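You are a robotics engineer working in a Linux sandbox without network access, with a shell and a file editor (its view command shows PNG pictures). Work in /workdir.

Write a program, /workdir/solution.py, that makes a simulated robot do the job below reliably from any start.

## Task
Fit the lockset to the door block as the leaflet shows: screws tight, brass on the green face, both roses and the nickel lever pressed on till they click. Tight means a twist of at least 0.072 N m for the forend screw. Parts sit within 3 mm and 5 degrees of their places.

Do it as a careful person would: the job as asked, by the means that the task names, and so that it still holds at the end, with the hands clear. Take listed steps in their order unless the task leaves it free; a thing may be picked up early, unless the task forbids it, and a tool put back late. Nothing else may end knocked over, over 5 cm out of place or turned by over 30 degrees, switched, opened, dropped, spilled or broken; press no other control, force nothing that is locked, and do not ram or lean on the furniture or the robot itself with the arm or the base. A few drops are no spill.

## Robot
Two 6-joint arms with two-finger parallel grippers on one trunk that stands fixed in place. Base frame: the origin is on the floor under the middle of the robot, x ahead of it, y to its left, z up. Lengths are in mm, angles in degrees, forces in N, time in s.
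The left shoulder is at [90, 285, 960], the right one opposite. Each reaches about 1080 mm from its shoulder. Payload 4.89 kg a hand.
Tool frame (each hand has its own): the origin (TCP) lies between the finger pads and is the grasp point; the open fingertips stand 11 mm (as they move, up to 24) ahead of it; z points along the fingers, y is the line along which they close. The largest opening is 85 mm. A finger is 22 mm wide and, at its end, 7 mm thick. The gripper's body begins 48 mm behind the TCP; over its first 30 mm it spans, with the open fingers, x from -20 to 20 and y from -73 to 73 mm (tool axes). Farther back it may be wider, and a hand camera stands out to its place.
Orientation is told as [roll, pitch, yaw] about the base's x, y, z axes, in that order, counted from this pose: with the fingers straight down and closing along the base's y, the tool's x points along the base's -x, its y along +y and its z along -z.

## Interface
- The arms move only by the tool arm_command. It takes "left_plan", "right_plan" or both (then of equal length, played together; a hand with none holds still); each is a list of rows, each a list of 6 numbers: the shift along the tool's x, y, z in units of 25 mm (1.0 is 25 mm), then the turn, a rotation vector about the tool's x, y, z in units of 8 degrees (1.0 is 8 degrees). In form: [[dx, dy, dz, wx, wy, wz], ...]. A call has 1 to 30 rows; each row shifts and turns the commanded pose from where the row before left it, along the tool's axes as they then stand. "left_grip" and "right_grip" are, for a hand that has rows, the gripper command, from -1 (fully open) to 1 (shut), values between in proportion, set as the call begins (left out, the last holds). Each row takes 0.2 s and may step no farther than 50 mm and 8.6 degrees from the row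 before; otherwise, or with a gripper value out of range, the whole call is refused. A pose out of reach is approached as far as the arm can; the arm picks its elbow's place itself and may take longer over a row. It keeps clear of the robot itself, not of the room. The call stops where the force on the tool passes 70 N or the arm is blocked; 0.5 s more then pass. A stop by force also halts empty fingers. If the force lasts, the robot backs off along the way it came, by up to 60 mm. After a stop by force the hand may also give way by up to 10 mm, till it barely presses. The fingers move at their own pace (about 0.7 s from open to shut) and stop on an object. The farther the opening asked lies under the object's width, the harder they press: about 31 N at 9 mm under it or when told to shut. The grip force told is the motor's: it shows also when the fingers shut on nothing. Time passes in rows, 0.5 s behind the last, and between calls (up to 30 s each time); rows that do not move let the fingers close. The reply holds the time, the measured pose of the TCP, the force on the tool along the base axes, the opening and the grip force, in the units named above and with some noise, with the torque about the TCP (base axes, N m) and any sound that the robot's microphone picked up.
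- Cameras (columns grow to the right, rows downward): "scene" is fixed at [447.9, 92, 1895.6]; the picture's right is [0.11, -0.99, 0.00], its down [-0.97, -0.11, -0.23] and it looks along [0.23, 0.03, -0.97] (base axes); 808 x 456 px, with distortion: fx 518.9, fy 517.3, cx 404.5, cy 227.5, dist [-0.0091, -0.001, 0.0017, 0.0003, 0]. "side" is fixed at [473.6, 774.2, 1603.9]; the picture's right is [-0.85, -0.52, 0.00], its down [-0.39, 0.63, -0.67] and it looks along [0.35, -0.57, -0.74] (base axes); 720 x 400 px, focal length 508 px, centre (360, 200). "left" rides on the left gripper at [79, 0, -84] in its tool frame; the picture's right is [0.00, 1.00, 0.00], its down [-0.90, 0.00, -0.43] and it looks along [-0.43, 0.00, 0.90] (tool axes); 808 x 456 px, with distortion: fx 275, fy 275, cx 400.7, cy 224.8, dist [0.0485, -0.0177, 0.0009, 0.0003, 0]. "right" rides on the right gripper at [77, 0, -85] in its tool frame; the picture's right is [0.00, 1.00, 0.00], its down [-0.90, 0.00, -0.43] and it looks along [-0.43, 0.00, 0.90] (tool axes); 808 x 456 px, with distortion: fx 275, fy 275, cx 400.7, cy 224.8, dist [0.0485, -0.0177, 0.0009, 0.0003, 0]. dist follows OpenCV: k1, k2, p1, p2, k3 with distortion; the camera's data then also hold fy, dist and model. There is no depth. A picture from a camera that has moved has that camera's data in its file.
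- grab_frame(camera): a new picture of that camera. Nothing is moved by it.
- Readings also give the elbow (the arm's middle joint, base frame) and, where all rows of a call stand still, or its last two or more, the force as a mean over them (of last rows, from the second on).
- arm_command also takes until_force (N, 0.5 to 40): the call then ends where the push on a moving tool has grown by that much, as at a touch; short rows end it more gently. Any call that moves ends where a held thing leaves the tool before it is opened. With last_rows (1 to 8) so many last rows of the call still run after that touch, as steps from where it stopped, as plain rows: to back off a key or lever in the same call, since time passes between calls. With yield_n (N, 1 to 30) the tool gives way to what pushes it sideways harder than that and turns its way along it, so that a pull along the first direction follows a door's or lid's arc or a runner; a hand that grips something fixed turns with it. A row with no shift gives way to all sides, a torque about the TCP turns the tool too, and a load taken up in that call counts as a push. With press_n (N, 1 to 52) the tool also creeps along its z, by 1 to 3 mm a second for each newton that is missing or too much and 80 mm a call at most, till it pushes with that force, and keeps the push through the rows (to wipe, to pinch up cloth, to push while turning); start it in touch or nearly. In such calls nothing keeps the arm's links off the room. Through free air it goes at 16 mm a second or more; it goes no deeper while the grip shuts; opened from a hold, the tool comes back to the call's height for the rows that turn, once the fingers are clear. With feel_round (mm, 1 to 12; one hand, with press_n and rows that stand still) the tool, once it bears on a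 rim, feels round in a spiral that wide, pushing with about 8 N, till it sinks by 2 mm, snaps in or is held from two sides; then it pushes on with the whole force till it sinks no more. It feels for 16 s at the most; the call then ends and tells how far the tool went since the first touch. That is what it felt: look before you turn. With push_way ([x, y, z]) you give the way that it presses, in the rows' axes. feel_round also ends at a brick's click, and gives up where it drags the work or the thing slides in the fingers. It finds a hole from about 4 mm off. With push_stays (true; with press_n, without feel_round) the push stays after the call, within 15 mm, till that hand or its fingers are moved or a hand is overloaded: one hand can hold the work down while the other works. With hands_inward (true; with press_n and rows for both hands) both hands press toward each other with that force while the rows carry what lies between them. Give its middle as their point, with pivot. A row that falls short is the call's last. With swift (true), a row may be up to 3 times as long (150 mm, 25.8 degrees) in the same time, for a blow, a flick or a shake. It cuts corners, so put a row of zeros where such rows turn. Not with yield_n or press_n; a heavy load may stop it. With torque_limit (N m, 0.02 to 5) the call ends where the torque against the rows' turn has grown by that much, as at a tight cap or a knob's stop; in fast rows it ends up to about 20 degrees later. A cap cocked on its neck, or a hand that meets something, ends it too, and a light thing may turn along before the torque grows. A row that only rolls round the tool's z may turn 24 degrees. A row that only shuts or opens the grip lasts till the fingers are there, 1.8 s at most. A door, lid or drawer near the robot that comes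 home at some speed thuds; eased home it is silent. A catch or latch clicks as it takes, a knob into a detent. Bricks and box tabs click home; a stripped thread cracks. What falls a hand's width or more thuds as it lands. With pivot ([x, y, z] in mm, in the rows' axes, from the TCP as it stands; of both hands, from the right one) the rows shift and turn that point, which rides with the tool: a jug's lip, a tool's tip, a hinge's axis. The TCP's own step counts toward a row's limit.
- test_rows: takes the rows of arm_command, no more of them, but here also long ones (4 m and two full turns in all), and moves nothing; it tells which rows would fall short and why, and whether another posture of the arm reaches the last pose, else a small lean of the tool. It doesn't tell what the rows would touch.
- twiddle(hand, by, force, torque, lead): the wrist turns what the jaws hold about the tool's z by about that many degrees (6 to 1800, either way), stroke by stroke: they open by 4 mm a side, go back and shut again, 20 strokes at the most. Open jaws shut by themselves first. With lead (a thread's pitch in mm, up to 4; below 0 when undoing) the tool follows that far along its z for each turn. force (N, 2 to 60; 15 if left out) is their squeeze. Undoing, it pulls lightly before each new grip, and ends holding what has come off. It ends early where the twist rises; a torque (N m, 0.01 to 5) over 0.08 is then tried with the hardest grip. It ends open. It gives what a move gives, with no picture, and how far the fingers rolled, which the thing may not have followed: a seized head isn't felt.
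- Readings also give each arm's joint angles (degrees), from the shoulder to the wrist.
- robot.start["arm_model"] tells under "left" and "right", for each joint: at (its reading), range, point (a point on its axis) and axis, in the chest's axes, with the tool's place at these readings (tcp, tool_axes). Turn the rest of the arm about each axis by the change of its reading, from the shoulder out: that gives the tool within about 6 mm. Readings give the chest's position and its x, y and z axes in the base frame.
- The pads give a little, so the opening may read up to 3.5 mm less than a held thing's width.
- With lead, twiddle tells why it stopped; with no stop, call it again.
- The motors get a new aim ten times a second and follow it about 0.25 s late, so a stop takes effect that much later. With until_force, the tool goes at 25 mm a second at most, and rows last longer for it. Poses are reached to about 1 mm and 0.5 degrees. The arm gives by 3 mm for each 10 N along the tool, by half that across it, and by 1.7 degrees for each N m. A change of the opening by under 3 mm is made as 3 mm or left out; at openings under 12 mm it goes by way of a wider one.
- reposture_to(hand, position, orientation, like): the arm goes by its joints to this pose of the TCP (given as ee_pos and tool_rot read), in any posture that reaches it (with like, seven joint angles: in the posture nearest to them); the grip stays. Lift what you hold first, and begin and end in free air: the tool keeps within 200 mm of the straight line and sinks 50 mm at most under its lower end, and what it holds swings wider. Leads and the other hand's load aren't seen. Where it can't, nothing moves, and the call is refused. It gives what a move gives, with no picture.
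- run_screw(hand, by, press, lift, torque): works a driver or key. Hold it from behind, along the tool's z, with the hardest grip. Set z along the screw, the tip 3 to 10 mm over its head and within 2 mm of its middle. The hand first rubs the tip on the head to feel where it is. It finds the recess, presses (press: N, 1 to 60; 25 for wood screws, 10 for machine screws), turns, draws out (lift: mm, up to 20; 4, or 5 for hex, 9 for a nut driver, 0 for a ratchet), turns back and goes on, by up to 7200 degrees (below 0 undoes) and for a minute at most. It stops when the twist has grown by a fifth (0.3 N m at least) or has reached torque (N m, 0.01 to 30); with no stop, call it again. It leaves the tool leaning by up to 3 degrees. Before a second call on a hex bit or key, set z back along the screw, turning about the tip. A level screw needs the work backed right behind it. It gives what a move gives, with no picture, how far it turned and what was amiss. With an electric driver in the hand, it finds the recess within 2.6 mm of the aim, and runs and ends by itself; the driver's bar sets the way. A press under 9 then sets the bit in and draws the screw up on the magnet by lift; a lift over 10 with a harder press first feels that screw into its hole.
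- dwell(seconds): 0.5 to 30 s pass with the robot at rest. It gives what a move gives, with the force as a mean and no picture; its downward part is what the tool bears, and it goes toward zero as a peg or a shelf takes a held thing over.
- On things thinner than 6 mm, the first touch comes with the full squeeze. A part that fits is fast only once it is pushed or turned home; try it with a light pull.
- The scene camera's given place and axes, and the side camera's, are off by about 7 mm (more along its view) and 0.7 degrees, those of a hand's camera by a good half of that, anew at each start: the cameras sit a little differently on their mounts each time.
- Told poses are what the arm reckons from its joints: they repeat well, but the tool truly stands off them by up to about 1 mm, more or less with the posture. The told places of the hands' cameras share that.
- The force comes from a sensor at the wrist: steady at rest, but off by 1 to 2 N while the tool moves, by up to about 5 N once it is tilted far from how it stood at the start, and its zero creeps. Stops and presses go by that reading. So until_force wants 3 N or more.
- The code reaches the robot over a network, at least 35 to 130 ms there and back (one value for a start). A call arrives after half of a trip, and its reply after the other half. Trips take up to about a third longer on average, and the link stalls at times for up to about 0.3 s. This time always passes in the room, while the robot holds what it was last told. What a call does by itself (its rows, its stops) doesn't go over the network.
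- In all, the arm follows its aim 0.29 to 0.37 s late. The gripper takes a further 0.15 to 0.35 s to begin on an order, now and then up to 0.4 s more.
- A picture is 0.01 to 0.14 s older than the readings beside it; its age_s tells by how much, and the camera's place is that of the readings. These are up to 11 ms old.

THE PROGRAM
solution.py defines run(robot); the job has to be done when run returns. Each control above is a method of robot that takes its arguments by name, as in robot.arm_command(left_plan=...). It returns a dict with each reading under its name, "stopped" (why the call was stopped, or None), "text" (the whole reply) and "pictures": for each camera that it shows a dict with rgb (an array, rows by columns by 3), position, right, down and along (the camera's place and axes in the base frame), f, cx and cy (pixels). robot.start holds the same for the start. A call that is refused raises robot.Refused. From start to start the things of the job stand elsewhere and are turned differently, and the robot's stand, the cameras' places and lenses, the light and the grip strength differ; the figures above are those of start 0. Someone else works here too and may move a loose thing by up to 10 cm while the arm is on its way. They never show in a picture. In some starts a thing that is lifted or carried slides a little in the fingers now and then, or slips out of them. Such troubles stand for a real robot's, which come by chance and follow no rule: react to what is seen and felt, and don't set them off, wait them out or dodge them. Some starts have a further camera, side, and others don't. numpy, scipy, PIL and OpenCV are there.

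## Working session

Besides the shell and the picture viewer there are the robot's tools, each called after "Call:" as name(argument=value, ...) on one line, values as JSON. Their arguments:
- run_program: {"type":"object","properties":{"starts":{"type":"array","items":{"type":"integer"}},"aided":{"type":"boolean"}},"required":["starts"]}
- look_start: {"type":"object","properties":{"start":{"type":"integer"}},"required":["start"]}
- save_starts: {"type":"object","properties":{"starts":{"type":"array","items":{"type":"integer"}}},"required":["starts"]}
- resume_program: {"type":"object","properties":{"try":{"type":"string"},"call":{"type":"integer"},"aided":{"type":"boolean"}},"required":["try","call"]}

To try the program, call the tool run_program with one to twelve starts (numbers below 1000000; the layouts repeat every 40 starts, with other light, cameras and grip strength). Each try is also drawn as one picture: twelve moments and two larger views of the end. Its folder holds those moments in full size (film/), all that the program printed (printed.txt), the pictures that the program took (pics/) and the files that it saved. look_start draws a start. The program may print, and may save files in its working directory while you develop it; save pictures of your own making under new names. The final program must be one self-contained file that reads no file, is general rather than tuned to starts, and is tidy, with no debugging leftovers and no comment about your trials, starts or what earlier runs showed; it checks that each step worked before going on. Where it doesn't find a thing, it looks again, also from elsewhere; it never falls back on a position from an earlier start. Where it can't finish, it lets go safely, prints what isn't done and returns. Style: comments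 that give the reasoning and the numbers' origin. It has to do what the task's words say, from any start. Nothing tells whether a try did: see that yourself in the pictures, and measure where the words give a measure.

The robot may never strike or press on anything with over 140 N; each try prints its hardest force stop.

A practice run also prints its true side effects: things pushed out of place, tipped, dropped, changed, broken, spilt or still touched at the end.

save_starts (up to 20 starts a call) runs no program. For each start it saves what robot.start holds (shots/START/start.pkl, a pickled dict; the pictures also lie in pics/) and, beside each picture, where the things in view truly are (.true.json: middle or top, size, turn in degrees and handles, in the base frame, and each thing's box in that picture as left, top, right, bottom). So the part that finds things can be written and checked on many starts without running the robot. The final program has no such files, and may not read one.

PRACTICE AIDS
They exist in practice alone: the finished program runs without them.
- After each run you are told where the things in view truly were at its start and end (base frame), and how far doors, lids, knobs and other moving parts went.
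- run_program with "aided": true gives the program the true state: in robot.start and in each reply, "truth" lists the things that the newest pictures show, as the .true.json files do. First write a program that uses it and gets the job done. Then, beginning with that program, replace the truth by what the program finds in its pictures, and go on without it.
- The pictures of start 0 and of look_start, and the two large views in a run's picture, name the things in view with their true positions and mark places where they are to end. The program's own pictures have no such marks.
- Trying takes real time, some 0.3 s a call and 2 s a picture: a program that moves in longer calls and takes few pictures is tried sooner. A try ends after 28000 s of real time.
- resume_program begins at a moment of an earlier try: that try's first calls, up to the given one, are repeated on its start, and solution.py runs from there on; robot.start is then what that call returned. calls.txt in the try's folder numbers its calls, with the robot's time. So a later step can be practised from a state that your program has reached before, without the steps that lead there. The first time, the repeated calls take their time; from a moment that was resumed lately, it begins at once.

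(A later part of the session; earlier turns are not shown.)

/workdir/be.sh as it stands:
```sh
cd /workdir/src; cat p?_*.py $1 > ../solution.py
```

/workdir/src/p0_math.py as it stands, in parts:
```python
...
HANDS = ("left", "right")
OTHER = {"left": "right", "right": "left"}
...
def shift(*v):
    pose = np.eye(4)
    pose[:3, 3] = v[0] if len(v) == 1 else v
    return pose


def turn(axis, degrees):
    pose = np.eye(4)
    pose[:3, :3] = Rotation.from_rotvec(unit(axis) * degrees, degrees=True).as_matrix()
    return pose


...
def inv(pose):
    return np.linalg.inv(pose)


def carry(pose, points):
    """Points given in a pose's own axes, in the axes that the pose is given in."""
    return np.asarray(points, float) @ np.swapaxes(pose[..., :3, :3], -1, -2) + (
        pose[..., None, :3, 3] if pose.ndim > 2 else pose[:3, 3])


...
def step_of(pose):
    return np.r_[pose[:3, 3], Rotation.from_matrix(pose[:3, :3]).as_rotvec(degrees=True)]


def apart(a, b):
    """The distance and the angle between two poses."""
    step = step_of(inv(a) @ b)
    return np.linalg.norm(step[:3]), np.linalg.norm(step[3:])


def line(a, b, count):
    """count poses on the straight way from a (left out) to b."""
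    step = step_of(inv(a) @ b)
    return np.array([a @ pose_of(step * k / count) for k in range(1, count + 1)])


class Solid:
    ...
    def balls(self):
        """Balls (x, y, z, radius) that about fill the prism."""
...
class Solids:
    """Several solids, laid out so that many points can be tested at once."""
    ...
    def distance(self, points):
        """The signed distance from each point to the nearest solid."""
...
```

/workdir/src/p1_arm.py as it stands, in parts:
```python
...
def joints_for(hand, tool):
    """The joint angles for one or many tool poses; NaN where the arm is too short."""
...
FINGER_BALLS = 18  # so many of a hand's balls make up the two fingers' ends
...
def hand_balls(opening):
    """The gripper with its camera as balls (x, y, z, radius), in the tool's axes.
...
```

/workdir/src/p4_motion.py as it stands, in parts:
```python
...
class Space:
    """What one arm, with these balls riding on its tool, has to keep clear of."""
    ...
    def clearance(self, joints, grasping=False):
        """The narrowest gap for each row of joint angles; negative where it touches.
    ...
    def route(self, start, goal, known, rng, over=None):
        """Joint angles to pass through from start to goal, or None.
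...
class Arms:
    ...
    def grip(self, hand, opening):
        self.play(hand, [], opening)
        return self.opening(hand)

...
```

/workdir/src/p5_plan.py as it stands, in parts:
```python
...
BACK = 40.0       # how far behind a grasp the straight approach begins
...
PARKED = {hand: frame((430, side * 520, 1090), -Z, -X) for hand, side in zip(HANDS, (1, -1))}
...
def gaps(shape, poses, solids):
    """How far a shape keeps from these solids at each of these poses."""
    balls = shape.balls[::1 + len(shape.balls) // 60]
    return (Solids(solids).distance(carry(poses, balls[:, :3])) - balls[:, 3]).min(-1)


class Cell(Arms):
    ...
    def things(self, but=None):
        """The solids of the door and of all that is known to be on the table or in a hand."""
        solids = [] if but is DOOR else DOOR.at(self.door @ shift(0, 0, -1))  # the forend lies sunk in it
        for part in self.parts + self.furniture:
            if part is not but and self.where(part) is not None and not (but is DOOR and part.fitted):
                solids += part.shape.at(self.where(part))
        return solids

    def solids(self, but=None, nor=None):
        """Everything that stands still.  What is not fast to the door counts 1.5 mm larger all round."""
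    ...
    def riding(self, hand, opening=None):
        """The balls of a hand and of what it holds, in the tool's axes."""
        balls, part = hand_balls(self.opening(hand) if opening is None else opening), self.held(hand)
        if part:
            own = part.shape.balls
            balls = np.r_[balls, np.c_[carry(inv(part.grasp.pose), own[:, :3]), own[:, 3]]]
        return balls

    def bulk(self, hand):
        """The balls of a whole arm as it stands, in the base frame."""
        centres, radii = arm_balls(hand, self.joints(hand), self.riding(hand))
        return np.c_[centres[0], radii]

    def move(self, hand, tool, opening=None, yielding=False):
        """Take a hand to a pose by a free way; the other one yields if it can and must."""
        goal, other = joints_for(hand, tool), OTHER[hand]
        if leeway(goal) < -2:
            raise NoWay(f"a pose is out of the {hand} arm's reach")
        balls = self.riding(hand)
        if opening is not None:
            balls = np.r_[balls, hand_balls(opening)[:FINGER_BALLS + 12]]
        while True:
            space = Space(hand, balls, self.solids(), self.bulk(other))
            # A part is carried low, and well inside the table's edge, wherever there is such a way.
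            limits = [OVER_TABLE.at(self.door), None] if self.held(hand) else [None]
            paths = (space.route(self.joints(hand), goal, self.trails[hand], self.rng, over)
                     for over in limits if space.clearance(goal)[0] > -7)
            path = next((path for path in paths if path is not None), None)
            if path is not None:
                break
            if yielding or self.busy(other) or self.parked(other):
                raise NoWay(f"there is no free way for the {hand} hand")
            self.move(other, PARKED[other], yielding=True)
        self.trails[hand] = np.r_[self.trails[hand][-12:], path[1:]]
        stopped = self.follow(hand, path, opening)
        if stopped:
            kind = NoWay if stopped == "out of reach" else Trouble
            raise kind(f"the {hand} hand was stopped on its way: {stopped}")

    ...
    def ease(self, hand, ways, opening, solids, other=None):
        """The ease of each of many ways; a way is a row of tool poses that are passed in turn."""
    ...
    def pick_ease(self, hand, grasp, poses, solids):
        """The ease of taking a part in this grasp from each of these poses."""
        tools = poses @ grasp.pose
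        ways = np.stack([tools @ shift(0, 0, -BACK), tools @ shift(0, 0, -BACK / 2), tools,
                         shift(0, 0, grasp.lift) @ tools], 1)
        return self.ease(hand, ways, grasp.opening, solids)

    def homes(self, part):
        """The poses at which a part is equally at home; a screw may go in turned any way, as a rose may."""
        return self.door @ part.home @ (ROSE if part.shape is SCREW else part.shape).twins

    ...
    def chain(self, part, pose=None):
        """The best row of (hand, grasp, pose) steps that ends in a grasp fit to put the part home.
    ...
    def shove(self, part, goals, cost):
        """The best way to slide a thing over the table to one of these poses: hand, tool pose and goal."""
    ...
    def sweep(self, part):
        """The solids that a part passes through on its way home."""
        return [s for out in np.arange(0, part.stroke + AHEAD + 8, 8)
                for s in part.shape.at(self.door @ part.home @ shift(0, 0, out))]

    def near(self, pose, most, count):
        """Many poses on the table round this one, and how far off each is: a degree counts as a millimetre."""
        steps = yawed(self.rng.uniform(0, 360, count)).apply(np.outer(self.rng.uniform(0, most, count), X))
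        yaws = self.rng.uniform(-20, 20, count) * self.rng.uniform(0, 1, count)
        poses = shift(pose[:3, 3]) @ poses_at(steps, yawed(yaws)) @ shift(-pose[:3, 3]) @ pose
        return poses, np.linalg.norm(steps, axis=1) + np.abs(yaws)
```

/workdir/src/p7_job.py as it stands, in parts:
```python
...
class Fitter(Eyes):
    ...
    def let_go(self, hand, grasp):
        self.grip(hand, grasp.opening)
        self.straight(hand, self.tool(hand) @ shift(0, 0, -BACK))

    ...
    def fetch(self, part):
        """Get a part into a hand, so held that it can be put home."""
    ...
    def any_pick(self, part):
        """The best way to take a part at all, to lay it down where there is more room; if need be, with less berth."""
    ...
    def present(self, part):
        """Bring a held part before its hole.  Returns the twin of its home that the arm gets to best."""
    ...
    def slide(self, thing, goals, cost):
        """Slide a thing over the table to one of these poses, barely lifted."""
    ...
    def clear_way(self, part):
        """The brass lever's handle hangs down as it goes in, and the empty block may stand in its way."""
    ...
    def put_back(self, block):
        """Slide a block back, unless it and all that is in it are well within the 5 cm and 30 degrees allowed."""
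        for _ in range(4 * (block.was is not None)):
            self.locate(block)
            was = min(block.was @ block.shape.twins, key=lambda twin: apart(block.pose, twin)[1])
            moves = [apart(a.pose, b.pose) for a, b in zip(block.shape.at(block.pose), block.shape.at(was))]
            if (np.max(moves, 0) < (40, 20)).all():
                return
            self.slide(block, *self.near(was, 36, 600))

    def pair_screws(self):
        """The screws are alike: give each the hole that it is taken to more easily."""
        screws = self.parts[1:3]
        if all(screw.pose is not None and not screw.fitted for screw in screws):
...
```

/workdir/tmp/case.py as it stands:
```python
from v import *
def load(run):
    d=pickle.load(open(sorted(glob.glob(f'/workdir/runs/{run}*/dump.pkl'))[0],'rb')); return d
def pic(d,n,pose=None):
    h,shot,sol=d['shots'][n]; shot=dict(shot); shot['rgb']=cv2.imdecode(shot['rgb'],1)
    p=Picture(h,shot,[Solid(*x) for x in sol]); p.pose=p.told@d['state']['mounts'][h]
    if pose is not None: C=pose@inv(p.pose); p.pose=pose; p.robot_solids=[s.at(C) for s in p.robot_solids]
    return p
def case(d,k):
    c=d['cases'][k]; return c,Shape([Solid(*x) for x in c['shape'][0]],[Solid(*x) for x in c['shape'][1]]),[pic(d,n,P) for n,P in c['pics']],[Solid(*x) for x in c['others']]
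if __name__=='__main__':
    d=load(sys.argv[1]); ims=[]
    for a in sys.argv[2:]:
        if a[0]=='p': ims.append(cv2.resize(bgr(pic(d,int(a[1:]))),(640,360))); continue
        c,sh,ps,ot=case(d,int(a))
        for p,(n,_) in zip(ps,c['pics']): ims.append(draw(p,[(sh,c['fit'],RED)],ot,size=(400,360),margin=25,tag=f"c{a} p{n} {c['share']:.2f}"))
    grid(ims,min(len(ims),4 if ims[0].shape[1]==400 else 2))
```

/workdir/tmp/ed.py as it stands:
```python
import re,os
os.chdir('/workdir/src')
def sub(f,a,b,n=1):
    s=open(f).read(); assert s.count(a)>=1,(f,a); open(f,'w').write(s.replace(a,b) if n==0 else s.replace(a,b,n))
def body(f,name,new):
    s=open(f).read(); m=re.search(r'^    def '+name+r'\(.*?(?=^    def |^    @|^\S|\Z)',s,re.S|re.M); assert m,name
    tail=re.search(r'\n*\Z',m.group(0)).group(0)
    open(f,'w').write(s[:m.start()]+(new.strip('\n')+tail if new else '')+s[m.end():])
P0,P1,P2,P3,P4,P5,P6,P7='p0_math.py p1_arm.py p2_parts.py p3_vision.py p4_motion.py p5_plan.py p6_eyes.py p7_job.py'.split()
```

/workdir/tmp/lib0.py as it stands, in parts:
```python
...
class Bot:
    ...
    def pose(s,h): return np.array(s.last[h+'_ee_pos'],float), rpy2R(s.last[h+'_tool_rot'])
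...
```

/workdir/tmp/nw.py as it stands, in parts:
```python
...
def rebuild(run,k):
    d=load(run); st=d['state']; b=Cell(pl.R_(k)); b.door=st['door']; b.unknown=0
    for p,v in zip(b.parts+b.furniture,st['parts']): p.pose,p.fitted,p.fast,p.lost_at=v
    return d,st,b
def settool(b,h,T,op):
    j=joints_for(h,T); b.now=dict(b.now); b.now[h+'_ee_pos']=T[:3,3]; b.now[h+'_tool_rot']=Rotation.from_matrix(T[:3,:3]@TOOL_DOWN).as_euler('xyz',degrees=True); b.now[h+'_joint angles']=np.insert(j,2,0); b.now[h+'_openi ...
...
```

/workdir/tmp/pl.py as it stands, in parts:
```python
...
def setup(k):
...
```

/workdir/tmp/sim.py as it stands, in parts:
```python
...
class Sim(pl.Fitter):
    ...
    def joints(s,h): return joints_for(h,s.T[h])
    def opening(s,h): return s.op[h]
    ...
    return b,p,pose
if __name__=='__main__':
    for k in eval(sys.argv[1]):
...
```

```bash
cd /workdir/tmp; cat > s6.py <<'E'
from nw import *
d,st,b=rebuild('084_start138',18); blk=b.furniture[2]
sts=sorted(glob.glob('/workdir/runs/084_start138/state*.pkl'),key=lambda f:int(f.split('state')[-1][:-4]))
was=pickle.load(open(sts[1],'rb'))['parts'][10][0]; was=min(was@blk.shape.twins,key=lambda t:apart(blk.pose,t)[1])
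D=inv(b.door); print('was',(D@was)[:3,3],step_of(D@was)[5],'now',(D@blk.pose)[:3,3],step_of(D@blk.pose)[5])
for p in b.parts+b.furniture: print(p.name,None if p.pose is None else (D@p.pose)[:3,3])
goals,cost=b.near(was,36,600); things=b.things(but=blk); S=b.solids(but=blk)
least=min(gaps(blk.shape,blk.pose[None],things)[0]-1.5,6); print(least,gaps(blk.shape,was[None],things))
free=[k for k in np.argsort(cost)[:600] if gaps(blk.shape,line(blk.pose,goals[k],5),things).min()>least]; print(len(free))
for h,g,t in itertools.product(HANDS,blk.grasps,blk.shape.twins):
    e=b.pick_ease(h,g,(blk.pose@t)[None],S)[0]
    if e>0: print(h,g.pose[:3,3],g.pose[:3,2],round(e,1),b.pick_ease(h,g,goals[free]@t,S).max())
E
python s6.py
```

```text
was [  47.45  119.01 -179.93] -3.749680578930598 now [ 122.44  153.57 -180.53] -3.6086139938850006
mortise lock [ 0.    0.   -0.21]
far forend screw [68.   0.   3.5]
near forend screw [-68.    0.    3.5]
nickel rose [ 30.   -22.53 -57.  ]
thumbturn cylinder [-27.   -22.22 -57.  ]
brass rose [ 30.    22.43 -57.  ]
brass lever [ 30.   32.8 -57. ]
nickel lever [ 30.   -33.05 -57.  ]
leaflet [ 231.25  241.98 -179.88]
tool block [ 113.62 -341.82 -181.52]
slotted block [ 122.44  153.57 -180.53]
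drilled block [ -90.29 -179.91 -180.56]
6 [3.93]
238
left [-51.11   0.    43.71] [-0.57  0.   -0.82] 7.9 -99.0
left [-29.17   0.    43.01] [ 0.26  0.   -0.97] 21.8 22.0
left [-24.11   0.    43.71] [-0.57  0.   -0.82] 7.6 -99.0
left [-3.89  0.   43.71] [ 0.57  0.   -0.82] 0.5 22.0
left [-1.17  0.   43.01] [ 0.26  0.   -0.97] 7.8 22.0
left [ 1.17  0.   43.01] [-0.26  0.   -0.97] 7.8 22.0
left [ 3.89  0.   43.71] [-0.57  0.   -0.82] 0.5 22.0
left [24.11  0.   43.71] [ 0.57  0.   -0.82] 7.6 -99.0
left [29.17  0.   43.01] [-0.26  0.   -0.97] 21.8 22.0
left [51.11  0.   43.71] [ 0.57  0.   -0.82] 7.9 -99.0
```

```bash
cd /workdir/tmp; cat >> s6.py <<'E'
print('---')
tracks=np.array([line(blk.pose,goals[k],8) for k in free])
for h,g,t in itertools.product(HANDS,blk.grasps,blk.shape.twins):
    e=b.pick_ease(h,g,(blk.pose@t)[None],S)[0]
    if e>0:
        e2=b.pick_ease(h,g,goals[free]@t,S); e3=b.ease(h,tracks@t@g.pose,g.width,S); print(g.pose[:3,3],round(e,1),(e2>0).sum(),(e3>0).sum(),((e2>0)&(e3>0)).sum())
for n in range(5):
    try: r=b.shove(blk,*b.near(was,36,600)); print(r[0],apart(r[3],was))
    except NoWay as e: print(e)
E
python s6.py | sed -n '/---/,$p'; ls ../runs/084_start138/*.pkl
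```

```text
---
[-51.11   0.    43.71] 7.9 0 6 0
[-29.17   0.    43.01] 21.8 112 0 0
[-24.11   0.    43.71] 7.6 0 0 0
[-3.89  0.   43.71] 0.5 37 0 0
[-1.17  0.   43.01] 7.8 8 0 0
[ 1.17  0.   43.01] 7.8 8 0 0
[ 3.89  0.   43.71] 0.5 37 0 0
[24.11  0.   43.71] 7.6 0 0 0
[29.17  0.   43.01] 21.8 112 0 0
[51.11  0.   43.71] 7.9 0 6 0
the slotted block cannot be slid
the slotted block cannot be slid
the slotted block cannot be slid
the slotted block cannot be slid
the slotted block cannot be slid
../runs/084_start138/dump.pkl
../runs/084_start138/state395.pkl
../runs/084_start138/state59.pkl
../runs/084_start138/state680.pkl
../runs/084_start138/state702.pkl
../runs/084_start138/state725.pkl
../runs/084_start138/state747.pkl
../runs/084_start138/state804.pkl
../runs/084_start138/state83.pkl
../runs/084_start138/state851.pkl
```

```bash
cd /workdir/tmp; cat >> s6.py <<'E'
print('+++')
for h,g,t in itertools.product(HANDS,blk.grasps,blk.shape.twins):
    e=b.pick_ease(h,g,(blk.pose@t)[None],S)[0]
    if e>20:
        e2=b.pick_ease(h,g,goals[free]@t,S); k=e2.argmax(); W=tracks[k]@t@g.pose; J=joints_for(h,W); print(J.round(), Space(h,hand_balls(g.width),S).clearance(J,True)); break
E
python s6.py | sed -n '/+++/,$p'
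```

```text
+++
[[ -2.  71.  37. 118.  78. -50.]
 [ -2.  69.  41. 120.  78. -51.]
 [ -3.  67.  45. 121.  78. -52.]
 [ -3.  65.  48. 123.  78. -52.]
 [ -4.  64.  51. 124.  78. -53.]
 [ -4.  62.  54. 125.  78. -54.]
 [ -4.  61.  57. 127.  78. -55.]
 [ -5.  59.  60. 128.  78. -56.]] [  3.6   -6.52 -15.54 -20.37 -18.64 -11.19  -3.03   6.76]
```

```bash
cd /workdir/tmp; cat > s7.py <<'E'
from sim import *
def blockcase(k,seed):
    C=pl.Cell; pl.Cell=Sim; b=setup(k); pl.Cell=C; b.rng=np.random.default_rng(seed); blk=b.furniture[2]; was=blk.pose.copy()
    for q in b.parts[:6]: q.pose=b.homes(q)[0]; q.fitted=q.fast=True
    def put(part,pose):
        h,g=part.hand,part.grasp; b.T[h]=pose@g.pose; part.pose,part.hand=pose,None; b.let_go(h,g); b.ev.append('%s%.0f/%.0f'%(h[0],*min((apart(pose@t,was) for t in blk.shape.twins),key=lambda a:a[1])))
    b.put=put; msg=[]
    for n in range(4):
        try: b.clear_way(b.parts[6]); break
        except Trouble as e: msg.append('A:'+str(e))
    for q in b.parts[6:]: q.pose=b.homes(q)[0]; q.fitted=q.fast=True
    b.ev.append('|')
    for n in range(3):
        try: b.put_back(blk); break
        except Trouble as e: msg.append('B:'+str(e))
    d=apart(blk.pose,was)[0]
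    return ' '.join(b.ev)+(' BAD' if d>44 else '')+' '+' '.join(sorted(set(msg)))
if __name__=='__main__':
  for k in eval(sys.argv[1]): print(k,[blockcase(k,s) for s in eval(sys.argv[2])],flush=True)
E
(timeout 570 python s7.py "range(0,40,2)" "range(3)" > s_a.txt 2>&1 &  timeout 570 python s7.py "range(1,40,2)" "range(3)" > s_b.txt 2>&1; wait); cat s_a.txt s_b.txt | sort -n | cut -c1-250
```

```text
0 ['l30/1 | ', 'l19/12 | ', 'l18/14 | ']
1 ['l35/1 | ', 'l35/0 | ', 'l35/0 | ']
2 ['l33/1 | ', 'l33/3 | ', 'l33/1 | ']
3 ['l9/2 | ', 'l9/2 | ', 'l10/1 | ']
4 ['l25/2 | ', 'l26/0 | ', 'l26/2 | ']
5 ['l9/0 | ', 'l9/0 | ', 'l9/1 | ']
6 ['l26/2 | ', 'l24/1 | ', 'l26/0 | ']
7 ['l30/2 | ', 'l33/3 | ', 'l30/0 | ']
8 ['l28/0 | ', 'l25/1 | ', 'l27/1 | ']
9 ['l18/1 | ', 'l18/0 | ', 'l18/2 | ']
10 ['l11/2 | ', 'l3/11 | ', 'l12/2 | ']
11 ['l30/2 | ', 'l33/3 | ', 'l30/0 | ']
12 ['l44/1 | l2/4 ', 'l42/2 | l4/0 ', 'l42/1 | l2/3 ']
13 ['l13/0 | ', 'l14/1 | ', 'l14/1 | ']
14 ['l37/0 | ', 'l35/2 | ', 'l35/1 | ']
15 ['l60/0 | l2/1 ', 'l58/3 | l4/0 ', 'l59/3 | l1/7 ']
16 ['l56/1 | l0/0 ', 'l55/2 | l0/0 ', 'l56/0 | l0/1 ']
17 ['l37/0 | ', 'l36/1 | ', 'l37/1 | ']
18 ['l80/0 | BAD B:the slotted block cannot be slid', 'l73/2 | l26/1 ', 'l74/0 | l20/2 ']
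19 ['l13/0 | ', 'l11/4 | ', 'l12/1 | ']
20 ['| ', '| ', '| ']
21 ['l48/0 | l0/0 ', 'l47/0 | l0/0 ', 'l46/1 | l0/1 ']
22 ['| ', '| ', '| ']
23 ['l22/1 | ', 'l22/1 | ', 'l25/0 | ']
24 ['l84/1 | l0/0 ', 'l85/1 | l0/0 ', 'l84/3 | l0/1 ']
25 ['l19/0 | ', 'l20/0 | ', 'l19/1 | ']
26 ['l37/0 | ', 'l36/1 | ', 'l37/1 | ']
27 ['| ', '| ', '| ']
28 ['l13/0 | ', 'l14/1 | ', 'l14/1 | ']
29 ['l30/2 | ', 'l33/3 | ', 'l33/0 | ']
30 ['l15/1 | ', 'l16/1 | ', 'l15/0 | ']
31 ['l46/0 | l0/0 ', 'l45/2 | l0/0 ', 'l46/1 | l0/1 ']
32 ['l88/1 | l0/0 ', 'l90/3 | l0/0 ', 'l70/4 | l2/3 ']
33 ['l72/1 | l32/2 ', 'l72/2 | l10/0 ', 'l72/2 | l10/1 ']
34 ['l39/0 | ', 'l37/4 | ', 'l30/1 | ']
35 ['l33/3 | ', 'l33/0 | ', 'l33/1 | ']
36 ['l41/0 | l0/0 ', 'l40/1 | ', 'l42/1 | l0/1 ']
37 ['l75/0 | l0/0 ', 'l75/1 | l0/0 ', 'l78/2 | l1/0 ']
38 ['l29/0 | ', 'l28/0 | ', 'l27/0 | ']
39 ['| ', '| ', '| ']
```

```bash
cd /workdir/tmp; cat > f4.py <<'E'
from ed import *
sub(P7,'''            self.slide(block, *self.near(was, 36, 600))
''','''            try:
                self.slide(block, *self.near(was, 36, 600))
            except NoWay:   # with no straight way back, it goes by stages
                self.slide(block, *self.near(was, 80, 600))
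''')
E
python f4.py; (timeout 570 python s7.py "[18]" "range(14)" > s_a.txt 2>&1 &  timeout 570 python s7.py "[33,32,24]" "range(6)" > s_b.txt 2>&1; wait); cat s_a.txt s_b.txt | sort -n | cut -c1-950
```

```text
18 ['l80/0 | l50/9 l27/0 ', 'l73/2 | l26/1 ', 'l74/0 | l20/2 ', 'l74/1 | l19/0 ', 'l73/2 | l19/1 ', 'l76/1 | l21/1 ', 'l75/0 | l58/0 l3/0 ', 'l75/5 | l21/4 ', 'l73/2 | l53/2 l3/0 ', 'l76/1 | l24/1 ', 'l75/1 | l22/1 ', 'l73/4 | l23/3 ', 'l75/1 | l22/0 ', 'l73/1 | l21/3 ']
24 ['l84/1 | l0/0 ', 'l85/1 | l0/0 ', 'l84/3 | l0/1 ', 'l83/1 | l0/1 ', 'l85/2 | l0/1 ', 'l83/2 | l0/1 ']
32 ['l88/1 | l0/0 ', 'l90/3 | l0/0 ', 'l70/4 | l2/3 ', 'l68/4 | l2/3 ', 'l87/3 | l0/1 ', 'l73/1 | l6/0 ']
33 ['l72/1 | l32/2 ', 'l72/2 | l10/0 ', 'l72/2 | l10/1 ', 'l72/0 | l29/1 ', 'l72/2 | l23/5 ', 'l72/3 | l30/0 ']
```

```bash
cd /workdir/tmp; cat > s8.py <<'E'
from sim import *
def mcase(k,i,seed):
    C=pl.Cell; pl.Cell=Sim; b=setup(k); pl.Cell=C
    rng=np.random.default_rng([k,i,seed,5]); p=b.parts[i]; b.parts[7].fitters=('right',)
    if i>=6:
        blk=b.furniture[2]; goals,cost=b.near(blk.pose,160,3000); ok=gaps(blk.shape,goals,b.sweep(b.parts[6]))>7
        if gaps(blk.shape,blk.pose[None],b.sweep(b.parts[6]))[0]<3:
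            ok&=gaps(blk.shape,goals,b.things(but=blk))>5; blk.pose=goals[ok][cost[ok].argmin()]
    for q in b.parts[:i]: q.pose=b.homes(q)[0]; q.fitted=q.fast=True
    a=carry(p.pose,p.shape.middle)
    for _ in range(300):
        d=turn(Z,rng.uniform(0,360))[:3,0]*rng.uniform(50,100); pose=shift(a+d)@turn(Z,rng.uniform(-25,25))@shift(-a)@p.pose
        if (Solids(b.things(but=p)).distance(carry(pose,p.shape.balls[:,:3]))-p.shape.balls[:,3]).min()>8 and carry(inv(b.door),a+d)[0]>-180: break
    else: return
    p.pose=b.last=pose; t0=time.process_time(); ok=False; msgs=[]
    for n in range(4):
        try: b.fetch(p); b.present(p); ok=True; break
        except Trouble as e: msgs.append(str(e)); b.ev.append('!')
    print(k,i,seed,'OK' if ok else 'FAIL',carry(inv(b.door),a)[:2].round(),carry(inv(b.door),a+d)[:2].round(),' '.join(b.ev[:14]),len(b.ev),sorted(set(msgs)),f'{time.process_time()-t0:.0f}s',flush=True)
    return b,p,pose
if __name__=='__main__':
    for k in eval(sys.argv[1]):
        for i in eval(sys.argv[2]):
            for seed in eval(sys.argv[3]): mcase(k,i,seed)
E
(timeout 575 python s8.py "range(0,40,2)" "[1,2,3,5,6,7]" "[0]" > s_a.txt 2>&1 &  timeout 575 python s8.py "range(1,40,2)" "[1,2,3,5,6,7]" "[0]" > s_b.txt 2>&1; wait); cat s_a.txt s_b.txt | wc -l; cat s_a.txt s_b.txt | grep -v ' OK ' | cut -c1-260; echo; cat s_a.txt s_b.txt | grep ' OK ' | grep -E 'put.*put|!' | cut -c1-220
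```

```text
240
1 5 0 FAIL [159.  53.] [152.  -8.] ! find ! find ! find ! 7 ['no hand can get at the brass rose'] 0s
17 1 0 FAIL [159. -30.] [105. -97.] taker ! taker ! taker ! taker ! 8 ['there is no free way for the right hand'] 0s
29 1 0 FAIL [165. -40.] [243. -91.] ! find ! find ! find ! 7 ['no hand can get at the far forend screw'] 2s
```

```bash
cd /workdir/tmp; cat > s9.py <<'E'
from s8 import *
b,p,pose=mcase(17,1,0)
for g in p.grasps+p.nips: g.cost-=3*int(g.cost/3) if g in p.grasps else 0
ch=b.chain(p); print(ch[0])
h,g,ps=ch[1][0] if ch[1] else b.any_pick(p); T=ps@g.pose@shift(0,0,-BACK); q=joints_for(h,T); print(h,q,T[:3,3],T[:3,2])
for balls in (np.r_[b.riding(h),hand_balls(g.opening)[:FINGER_BALLS+12]],hand_balls(g.opening)):
    sp=Space(h,balls,b.solids(),b.bulk(OTHER[h])); print(sp.clearance(q),sp.route(b.joints(h),q,b.trails[h],b.rng) is not None)
print(Space(h,hand_balls(g.opening),b.solids(),None).clearance(joints_for(h,np.array([ps@g.pose@shift(0,0,-x) for x in (0,20,40,60,80,120)]))))
E
python s9.py; cat > s10.py <<'E'
from nw import *
d,st,b=rebuild('082_start124',4); st=pickle.load(open('/workdir/runs/082_start124/state403.pkl','rb'))
for p,v in zip(b.parts+b.furniture,st['parts']): p.pose,p.fitted,p.fast,p.lost_at=v
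p=b.parts[2]; P=pic(d,37); settool(b,'left',P.told@inv(st['lenses']['left']),85); settool(b,'right',PARKED['right'],85)
ch=b.chain(p); h,g,ps=ch[1][0]; T=ps@g.pose@shift(0,0,-BACK); q=joints_for(h,T); print(ch[0],h,q,T[:3,3],T[:3,2])
for balls in (np.r_[b.riding(h),hand_balls(g.opening)[:FINGER_BALLS+12]],hand_balls(g.opening)):
    sp=Space(h,balls,b.solids(),b.bulk(OTHER[h])); print(sp.clearance(q),sp.route(b.joints(h),q,b.trails[h],b.rng) is not None)
E
python s10.py
```

```text
17 1 0 FAIL [159. -30.] [105. -97.] taker ! taker ! taker ! taker ! 8 ['there is no free way for the right hand'] 0s
5.222607421875
right [ 18.99  66.22  42.6  119.52  94.22  21.28] [876.13 -16.33 786.36] [ 0.2  -0.01 -0.98]
[-8.98] True
[1.64] True
[ 2.01  1.82  1.64  1.45  1.26 13.23]
11.437126922607423 left [  8.8   45.78  79.75 125.48  90.     0.74] [754.34 176.93 786.5 ] [-0.  0. -1.]
[-7.33] True
[3.38] True
```

```bash
cd /workdir/tmp; cat > f5.py <<'E'
from ed import *
sub(P5,'''        balls = self.riding(hand)
        if opening is not None:
''','''        if opening is not None and opening < self.opening(hand) - 10:
            self.grip(hand, opening)   # before it sets out, so that it can go where wider fingers would not
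        balls = self.riding(hand)
        if opening is not None:
''')
E
python f5.py; python s8.py "[17]" "[1]" "[0]"; python sim.py "[10]" "[1]" "[0]"; cd ..
```

```text
17 1 0 OK [159. -30.] [105. -97.] taker 1 [] 0s
10 1 0 OK [ 181. -146.] up takel put taker 3 [] 1s
```

```bash
cd /workdir; sh be.sh dev.py
```

```text
(no output)
```

Call:
run_program(starts=[140,141,142,143,144,145,146,147,148,149], aided=true)

```text
start 140: the program ran to its end; ended at 1736 s after 810 calls; force stops 0; side effects: none; picture: runs/085_start140/film.png
truly, at the start (base frame, mm): mortise lock middle [855.0, 284.0, 780.0], turned -118.0 degrees; brass lever middle [659.0, 252.0, 729.0], turned -13.0 degrees; thumbturn cylinder middle [795.0, -175.0, 757.0], turned -151.0 degrees; forend screw middle [801.0, 183.0, 723.0], turned 99.0 degrees; forend screw middle [621.0, -269.0, 723.0], turned 160.0 degrees; brass rose middle [914.0, 479.0, 725.0], turned -176.0 degrees; nickel rose middle [631.0, 53.0, 725.0], turned -84.0 degrees; nickel lever middle [704.0, -301.0, 729.0], turned -105.0 degrees
truly, at the end (base frame, mm): mortise lock middle [770.0, 80.0, 869.0], turned -90.0 degrees; brass lever middle [800.0, 97.0, 797.0], turned -87.0 degrees; thumbturn cylinder middle [743.0, 67.0, 842.0], turned -90.0 degrees; forend screw middle [838.0, 80.0, 892.0], turned 70.0 degrees; brass rose middle [800.0, 107.0, 843.0], turned 180.0 degrees; nickel rose middle [800.0, 53.0, 843.0], turned 180.0 degrees; nickel lever middle [799.0, 19.0, 797.0], turned -171.0 degrees
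truly, parts that move: way bar (green end pushed in: it drives in; red: o slides from -5 (shut) to 5 (open) mm: 5 at the start, 5 to 5 on the way, 5 at the end; electric cross screwdriver shaft turns from 0 (shut) to 360 (open) degrees: -0 at the start, -0 to -0 on the way, -0 at the end
LEFT [] time 1736.1 calls 809 pics 67 cpu 43
OFF [] grip 42.5 MB 280

start 141: the program ran to its end; ended at 2745 s after 1149 calls; force stops 0; side effects: none; picture: runs/085_start141/film.png
truly, at the start (base frame, mm): mortise lock middle [845.0, 143.0, 780.0], turned -70.0 degrees; brass lever middle [664.0, 196.0, 729.0], turned 6.0 degrees; thumbturn cylinder middle [612.0, -132.0, 757.0], turned -49.0 degrees; forend screw middle [766.0, -496.0, 723.0], turned -71.0 degrees; forend screw middle [694.0, 96.0, 723.0], turned 94.0 degrees; brass rose middle [716.0, 377.0, 725.0], turned -8.0 degrees; nickel rose middle [957.0, -110.0, 725.0], turned 30.0 degrees; nickel lever middle [675.0, -360.0, 729.0], turned -77.0 degrees; drilled block middle [680.0, -200.0, 729.0], turned -90.0 degrees; electric cross screwdriver middle [880.0, -334.0, 879.0], turned -126.0 degrees; cross screwdriver middle [832.0, -402.0, 821.0], turned -126.0 degrees
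truly, at the end (base frame, mm): mortise lock middle [770.0, -20.0, 869.0], turned -90.0 degrees; brass lever middle [800.0, -3.0, 797.0], turned -98.0 degrees; thumbturn cylinder middle [743.0, -33.0, 842.0], turned 90.0 degrees; forend screw middle [838.0, -20.0, 892.0], turned 49.0 degrees; forend screw middle [702.0, -20.0, 892.0], turned 109.0 degrees; brass rose middle [800.0, 7.0, 843.0], turned 0.0 degrees; nickel rose middle [743.0, -50.0, 758.0], turned -177.0 degrees; nickel lever middle [800.0, -81.0, 797.0], turned -3.0 degrees
truly, parts that move: way bar (green end pushed in: it drives in; red: o slides from -5 (shut) to 5 (open) mm: 5 at the start, 5 to 5 on the way, 5 at the end; electric cross screwdriver shaft turns from 0 (shut) to 360 (open) degrees: -0 at the start, -0 to -0 on the way, -0 at the end
Trouble: the right hand got no proper hold of the far forend screw.
Trouble: the nickel rose has slipped out of the right hand.
Trouble: the nickel lever has not stayed in the door.
Trouble: the nickel lever has slipped out of the left hand.
LEFT [] time 2744.5 calls 1148 pics 158 cpu 150
OFF ['nickel roseE[58.9  3.5 85.4]', 'nickel leverE[1.8 1.7 0.9]'] grip 37.7 MB 488

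start 142: the program ran to its end; ended at 2097 s after 996 calls; force stops 0; side effects: none; picture: runs/085_start142/film.png
truly, at the start (base frame, mm): mortise lock middle [872.0, 173.0, 780.0], turned -97.0 degrees; brass lever middle [698.0, 234.0, 729.0], turned -17.0 degrees; thumbturn cylinder middle [641.0, 118.0, 757.0], turned 100.0 degrees; forend screw middle [927.0, -8.0, 723.0], turned -93.0 degrees; forend screw middle [746.0, -78.0, 723.0], turned 178.0 degrees; brass rose middle [670.0, 422.0, 725.0], turned -1.0 degrees; nickel rose middle [594.0, -62.0, 725.0], turned -144.0 degrees; nickel lever middle [656.0, -323.0, 729.0], turned -76.0 degrees
truly, at the end (base frame, mm): mortise lock middle [770.0, 30.0, 869.0], turned -90.0 degrees; brass lever middle [800.0, 47.0, 797.0], turned -96.0 degrees; thumbturn cylinder middle [743.0, 17.0, 842.0], turned -90.0 degrees; forend screw middle [702.0, 30.0, 892.0], turned -155.0 degrees; forend screw middle [838.0, 30.0, 892.0], turned 113.0 degrees; brass rose middle [800.0, 57.0, 843.0], turned 0.0 degrees; nickel rose middle [800.0, 3.0, 843.0], turned -180.0 degrees; nickel lever middle [800.0, -31.0, 797.0], turned -4.0 degrees
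truly, parts that move: way bar (green end pushed in: it drives in; red: o slides from -5 (shut) to 5 (open) mm: 5 at the start, 5 to 5 on the way, 5 at the end; electric cross screwdriver shaft turns from 0 (shut) to 360 (open) degrees: -0 at the start, -0 to -0 on the way, -0 at the end
LEFT [] time 2096.4 calls 995 pics 74 cpu 47
OFF [] grip 32.8 MB 318

start 143: the program ran to its end; ended at 2006 s after 938 calls; force stops 0; side effects: none; picture: runs/085_start143/film.png
truly, at the start (base frame, mm): mortise lock middle [920.0, 152.0, 780.0], turned -83.0 degrees; brass lever middle [753.0, 251.0, 729.0], turned -1.0 degrees; thumbturn cylinder middle [810.0, -224.0, 757.0], turned 134.0 degrees; forend screw middle [995.0, -45.0, 723.0], turned -39.0 degrees; forend screw middle [699.0, 80.0, 723.0], turned -162.0 degrees; brass rose middle [876.0, 338.0, 725.0], turned 48.0 degrees; nickel rose middle [820.0, -130.0, 725.0], turned 134.0 degrees; nickel lever middle [748.0, -400.0, 729.0], turned -117.0 degrees; drilled block middle [730.0, -200.0, 729.0], turned -90.0 degrees; electric cross screwdriver middle [972.0, -274.0, 879.0], turned -80.0 degrees
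truly, at the end (base frame, mm): mortise lock middle [820.0, -20.0, 869.0], turned -90.0 degrees; brass lever middle [851.0, -3.0, 797.0], turned -94.0 degrees; thumbturn cylinder middle [793.0, -33.0, 842.0], turned -90.0 degrees; forend screw middle [888.0, -20.0, 892.0], turned 77.0 degrees; forend screw middle [752.0, -20.0, 892.0], turned 119.0 degrees; brass rose middle [850.0, 7.0, 843.0], turned 0.0 degrees; nickel rose middle [850.0, -47.0, 843.0], turned 0.0 degrees; nickel lever middle [851.0, -81.0, 797.0], turned -5.0 degrees
truly, parts that move: way bar (green end pushed in: it drives in; red: o slides from -5 (shut) to 5 (open) mm: 5 at the start, 5 to 5 on the way, 5 at the end; electric cross screwdriver shaft turns from 0 (shut) to 360 (open) degrees: -0 at the start, -0 to -0 on the way, -0 at the end
LEFT [] time 2005.5 calls 937 pics 77 cpu 54
OFF [] grip 37.7 MB 330

start 144: the program ran to its end; ended at 1920 s after 898 calls; force stops 0; side effects: none; picture: runs/085_start144/film.png
truly, at the start (base frame, mm): mortise lock middle [760.0, 266.0, 780.0], turned -95.0 degrees; brass lever middle [665.0, 413.0, 729.0], turned 8.0 degrees; thumbturn cylinder middle [741.0, -138.0, 757.0], turned 23.0 degrees; forend screw middle [748.0, -191.0, 723.0], turned -176.0 degrees; forend screw middle [795.0, -73.0, 723.0], turned -97.0 degrees; brass rose middle [786.0, 429.0, 725.0], turned 105.0 degrees; nickel rose middle [737.0, 14.0, 725.0], turned 48.0 degrees; nickel lever middle [622.0, -209.0, 729.0], turned -81.0 degrees; slotted block middle [760.0, 266.0, 742.0], turned -95.0 degrees; electric cross screwdriver middle [904.0, -82.0, 879.0], turned -68.0 degrees; drilled block middle [630.0, -50.0, 729.0], turned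 -90.0 degrees; cross screwdriver middle [936.0, -160.0, 821.0], turned -68.0 degrees; way bar (green end pushed in: it drives in; red: o middle [900.0, -84.0, 828.0], slid to 5.0 (shut -5.0, open 5.0)
truly, at the end (base frame, mm): mortise lock middle [720.0, 130.0, 869.0], turned -90.0 degrees; brass lever middle [750.0, 147.0, 797.0], turned -79.0 degrees; thumbturn cylinder middle [693.0, 117.0, 842.0], turned 90.0 degrees; forend screw middle [652.0, 130.0, 892.0], turned 169.0 degrees; forend screw middle [788.0, 130.0, 892.0], turned -128.0 degrees; brass rose middle [750.0, 157.0, 843.0], turned 180.0 degrees; nickel rose middle [750.0, 103.0, 843.0], turned 180.0 degrees; nickel lever middle [749.0, 69.0, 797.0], turned -179.0 degrees
truly, parts that move: way bar (green end pushed in: it drives in; red: o slides from -5 (shut) to 5 (open) mm: 5 at the start, 5 to 5 on the way, 5 at the end; electric cross screwdriver shaft turns from 0 (shut) to 360 (open) degrees: -0 at the start, -0 to -0 on the way, -0 at the end
LEFT [] time 1920.0 calls 897 pics 85 cpu 60
OFF [] grip 31.5 MB 360

start 145: the program ran to its end; ended at 1960 s after 906 calls; force stops 0; side effects: none; picture: runs/085_start145/film.png
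truly, at the start (base frame, mm): mortise lock middle [873.0, 206.0, 780.0], turned -90.0 degrees; brass lever middle [710.0, 262.0, 729.0], turned 7.0 degrees; thumbturn cylinder middle [622.0, 40.0, 757.0], turned 111.0 degrees; forend screw middle [801.0, -222.0, 723.0], turned -115.0 degrees; forend screw middle [911.0, -17.0, 723.0], turned -36.0 degrees; brass rose middle [848.0, 415.0, 725.0], turned 81.0 degrees; nickel rose middle [766.0, -45.0, 725.0], turned -20.0 degrees; nickel lever middle [621.0, -275.0, 729.0], turned -96.0 degrees; drilled block middle [680.0, -100.0, 729.0], turned -90.0 degrees; electric cross screwdriver middle [890.0, -102.0, 879.0], turned -88.0 degrees; slotted block middle [873.0, 206.0, 742.0], turned -90.0 degrees; cross screwdriver middle [894.0, -186.0, 821.0], turned -88.0 degrees; way bar (green end pushed in: it drives in; red: o middle [886.0, -102.0, 828.0], slid to 5.0 (shut -5.0, open 5.0)
truly, at the end (base frame, mm): mortise lock middle [770.0, 80.0, 869.0], turned -90.0 degrees; brass lever middle [800.0, 97.0, 797.0], turned -90.0 degrees; thumbturn cylinder middle [743.0, 67.0, 842.0], turned 90.0 degrees; forend screw middle [838.0, 80.0, 892.0], turned -130.0 degrees; forend screw middle [702.0, 80.0, 892.0], turned -156.0 degrees; brass rose middle [800.0, 107.0, 843.0], turned -180.0 degrees; nickel rose middle [800.0, 53.0, 843.0], turned 0.0 degrees; nickel lever middle [799.0, 19.0, 797.0], turned -137.0 degrees
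truly, parts that move: way bar (green end pushed in: it drives in; red: o slides from -5 (shut) to 5 (open) mm: 5 at the start, 5 to 5 on the way, 5 at the end; electric cross screwdriver shaft turns from 0 (shut) to 360 (open) degrees: -0 at the start, -0 to -0 on the way, -0 at the end
LEFT [] time 1959.9 calls 905 pics 87 cpu 68
OFF ['nickel leverE[0.7 1.9 2. ]'] grip 34.8 MB 320

start 146: the program ran to its end; ended at 1989 s after 902 calls; force stops 0; side effects: none; picture: runs/085_start146/film.png
truly, at the start (base frame, mm): mortise lock middle [857.0, 69.0, 780.0], turned -85.0 degrees; brass lever middle [746.0, 247.0, 729.0], turned 7.0 degrees; thumbturn cylinder middle [608.0, 81.0, 757.0], turned 86.0 degrees; forend screw middle [601.0, -267.0, 723.0], turned -132.0 degrees; forend screw middle [597.0, -86.0, 723.0], turned -173.0 degrees; brass rose middle [885.0, 184.0, 725.0], turned -170.0 degrees; nickel rose middle [766.0, -223.0, 725.0], turned -128.0 degrees; nickel lever middle [716.0, -411.0, 729.0], turned -103.0 degrees; drilled block middle [680.0, -250.0, 729.0], turned -90.0 degrees; slotted block middle [857.0, 69.0, 742.0], turned -85.0 degrees
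truly, at the end (base frame, mm): mortise lock middle [770.0, -70.0, 869.0], turned -90.0 degrees; brass lever middle [800.0, -53.0, 797.0], turned -90.0 degrees; thumbturn cylinder middle [744.0, -83.0, 842.0], turned 90.0 degrees; forend screw middle [702.0, -70.0, 892.0], turned 149.0 degrees; forend screw middle [838.0, -70.0, 892.0], turned 80.0 degrees; brass rose middle [800.0, -43.0, 843.0], turned 0.0 degrees; nickel rose middle [800.0, -97.0, 843.0], turned -180.0 degrees; nickel lever middle [800.0, -131.0, 797.0], turned -18.0 degrees
truly, parts that move: way bar (green end pushed in: it drives in; red: o slides from -5 (shut) to 5 (open) mm: 5 at the start, 5 to 5 on the way, 5 at the end; electric cross screwdriver shaft turns from 0 (shut) to 360 (open) degrees: -0 at the start, -0 to -0 on the way, -0 at the end
Trouble: the mortise lock has slipped out of the left hand.
LEFT [] time 1988.5 calls 901 pics 89 cpu 67
OFF [] grip 39.7 MB 312

start 147: the program ran to its end; ended at 2034 s after 968 calls; force stops 0; side effects: none; picture: runs/085_start147/film.png
truly, at the start (base frame, mm): mortise lock middle [807.0, 259.0, 780.0], turned -116.0 degrees; brass lever middle [615.0, 247.0, 729.0], turned -5.0 degrees; thumbturn cylinder middle [700.0, -61.0, 757.0], turned -125.0 degrees; forend screw middle [697.0, 115.0, 723.0], turned -18.0 degrees; forend screw middle [735.0, -173.0, 723.0], turned 121.0 degrees; brass rose middle [679.0, 497.0, 725.0], turned -68.0 degrees; nickel rose middle [761.0, 137.0, 725.0], turned 26.0 degrees; nickel lever middle [608.0, -368.0, 729.0], turned -82.0 degrees; electric cross screwdriver middle [802.0, -280.0, 879.0], turned -123.0 degrees; cross screwdriver middle [757.0, -350.0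, 821.0], turned -123.0 degrees; way bar (green end pushed in: it drives in; red: o middle [798.0, -277.0, 828.0], slid to 5.0 (shut -5.0, open 5.0); drilled block middle [630.0, -150.0, 729.0], turned -90.0 degrees
truly, at the end (base frame, mm): mortise lock middle [720.0, 30.0, 869.0], turned -90.0 degrees; brass lever middle [750.0, 47.0, 797.0], turned -91.0 degrees; thumbturn cylinder middle [693.0, 17.0, 842.0], turned -90.0 degrees; forend screw middle [788.0, 30.0, 892.0], turned 102.0 degrees; forend screw middle [652.0, 30.0, 892.0], turned 178.0 degrees; brass rose middle [750.0, 57.0, 843.0], turned 0.0 degrees; nickel rose middle [750.0, 3.0, 843.0], turned 0.0 degrees; nickel lever middle [750.0, -31.0, 797.0], turned -19.0 degrees; cross screwdriver middle [757.0, -350.0, 821.0], turned -123.0 degrees
truly, parts that move: way bar (green end pushed in: it drives in; red: o slides from -5 (shut) to 5 (open) mm: 5 at the start, 5 to 5 on the way, 5 at the end; electric cross screwdriver shaft turns from 0 (shut) to 360 (open) degrees: -0 at the start, -0 to -0 on the way, -0 at the end
Trouble: the thumbturn cylinder has slipped out of the right hand.
Trouble: the thumbturn cylinder has slipped out of the right hand.
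Trouble: the brass rose has slipped out of the left hand.
LEFT [] time 2033.9 calls 967 pics 109 cpu 105
OFF [] grip 33.5 MB 385

start 148: the program ran to its end; ended at 1931 s after 885 calls; force stops 0; side effects: none; picture: runs/085_start148/film.png
truly, at the start (base frame, mm): mortise lock middle [824.0, 440.0, 780.0], turned -83.0 degrees; brass lever middle [644.0, 534.0, 729.0], turned -2.0 degrees; thumbturn cylinder middle [703.0, -24.0, 757.0], turned -54.0 degrees; forend screw middle [836.0, 374.0, 723.0], turned -95.0 degrees; forend screw middle [890.0, 257.0, 723.0], turned 9.0 degrees; brass rose middle [875.0, 556.0, 725.0], turned -5.0 degrees; nickel rose middle [639.0, 368.0, 725.0], turned 144.0 degrees; nickel lever middle [645.0, -159.0, 729.0], turned -60.0 degrees; electric cross screwdriver middle [838.0, -82.0, 879.0], turned -101.0 degrees; cross screwdriver middle [823.0, -165.0, 821.0], turned -101.0 degrees; way bar (green end pushed in: it drives in; red: o middle [833.0, -82.0, 828.0], slid to 5.0 (shut -5.0, open 5.0); drilled block middle [630.0, 50.0, 729.0], turned -90.0 degrees; electric cross screwdriver shaft middle [838.0, -82.0, 775.0], turned to -0.0 degrees (shut 0.0, open 360.0); tool block middle [831.0, -124.0, 755.0], turned -101.0 degrees
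truly, at the end (base frame, mm): mortise lock middle [720.0, 230.0, 869.0], turned -90.0 degrees; brass lever middle [750.0, 247.0, 797.0], turned -90.0 degrees; thumbturn cylinder middle [693.0, 217.0, 842.0], turned 90.0 degrees; forend screw middle [652.0, 230.0, 892.0], turned 158.0 degrees; forend screw middle [788.0, 230.0, 892.0], turned 2.0 degrees; brass rose middle [750.0, 257.0, 843.0], turned 180.0 degrees; nickel rose middle [750.0, 203.0, 843.0], turned 0.0 degrees; nickel lever middle [750.0, 169.0, 797.0], turned -136.0 degrees
truly, parts that move: way bar (green end pushed in: it drives in; red: o slides from -5 (shut) to 5 (open) mm: 5 at the start, 5 to 5 on the way, 5 at the end; electric cross screwdriver shaft turns from 0 (shut) to 360 (open) degrees: -0 at the start, -0 to -0 on the way, -0 at the end
LEFT [] time 1930.5 calls 884 pics 79 cpu 58
OFF [] grip 36.7 MB 299

start 149: the program ran to its end; ended at 3064 s after 1364 calls; force stops 0; side effects: none; picture: runs/085_start149/film.png
truly, at the start (base frame, mm): mortise lock middle [892.0, 269.0, 780.0], turned -99.0 degrees; brass lever middle [717.0, 349.0, 729.0], turned -5.0 degrees; thumbturn cylinder middle [695.0, 132.0, 757.0], turned -130.0 degrees; forend screw middle [983.0, 42.0, 723.0], turned 148.0 degrees; forend screw middle [716.0, 205.0, 723.0], turned 84.0 degrees; brass rose middle [981.0, 162.0, 725.0], turned -161.0 degrees; nickel rose middle [893.0, 174.0, 725.0], turned -167.0 degrees; nickel lever middle [841.0, -295.0, 729.0], turned -127.0 degrees; drilled block middle [730.0, -100.0, 729.0], turned -90.0 degrees
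truly, at the end (base frame, mm): mortise lock middle [820.0, 80.0, 869.0], turned -90.0 degrees; brass lever middle [850.0, 96.0, 797.0], turned -89.0 degrees; thumbturn cylinder middle [793.0, 67.0, 842.0], turned -90.0 degrees; forend screw middle [752.0, 80.0, 892.0], turned 123.0 degrees; brass rose middle [850.0, 107.0, 843.0], turned 180.0 degrees; nickel rose middle [850.0, 53.0, 843.0], turned 180.0 degrees; nickel lever middle [1075.0, -83.0, 729.0], turned 77.0 degrees
truly, parts that move: way bar (green end pushed in: it drives in; red: o slides from -5 (shut) to 5 (open) mm: 5 at the start, 5 to 5 on the way, 5 at the end; electric cross screwdriver shaft turns from 0 (shut) to 360 (open) degrees: -0 at the start, -0 to -0 on the way, -0 at the end
Trouble: the thumbturn cylinder is not so held that it can be put home.
Trouble: the thumbturn cylinder is not so held that it can be put home.
Trouble: the thumbturn cylinder is not so held that it can be put home.
Trouble: the thumbturn cylinder is not so held that it can be put home.
Trouble: the brass rose has slipped out of the left hand.
Trouble: the nickel lever has slipped out of the right hand.
Trouble: no hand can get at the nickel lever.
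Trouble: no hand can get at the nickel lever.
Trouble: no hand can get at the nickel lever.
Trouble: no hand can get at the nickel lever.
Trouble: no hand can get at the nickel lever.
Trouble: no hand can get at the nickel lever.
Trouble: no hand can get at the nickel lever.
Trouble: no hand can get at the nickel lever.
Trouble: no hand can get at the nickel lever.
Trouble: no hand can get at the nickel lever.
Trouble: no hand can get at the nickel lever.
LEFT ['nickel lever'] time 3063.9 calls 1363 pics 239 cpu 268
OFF ['nickel leverE[-224.   104.1   68.4]'] grip 38.6 MB 508
```

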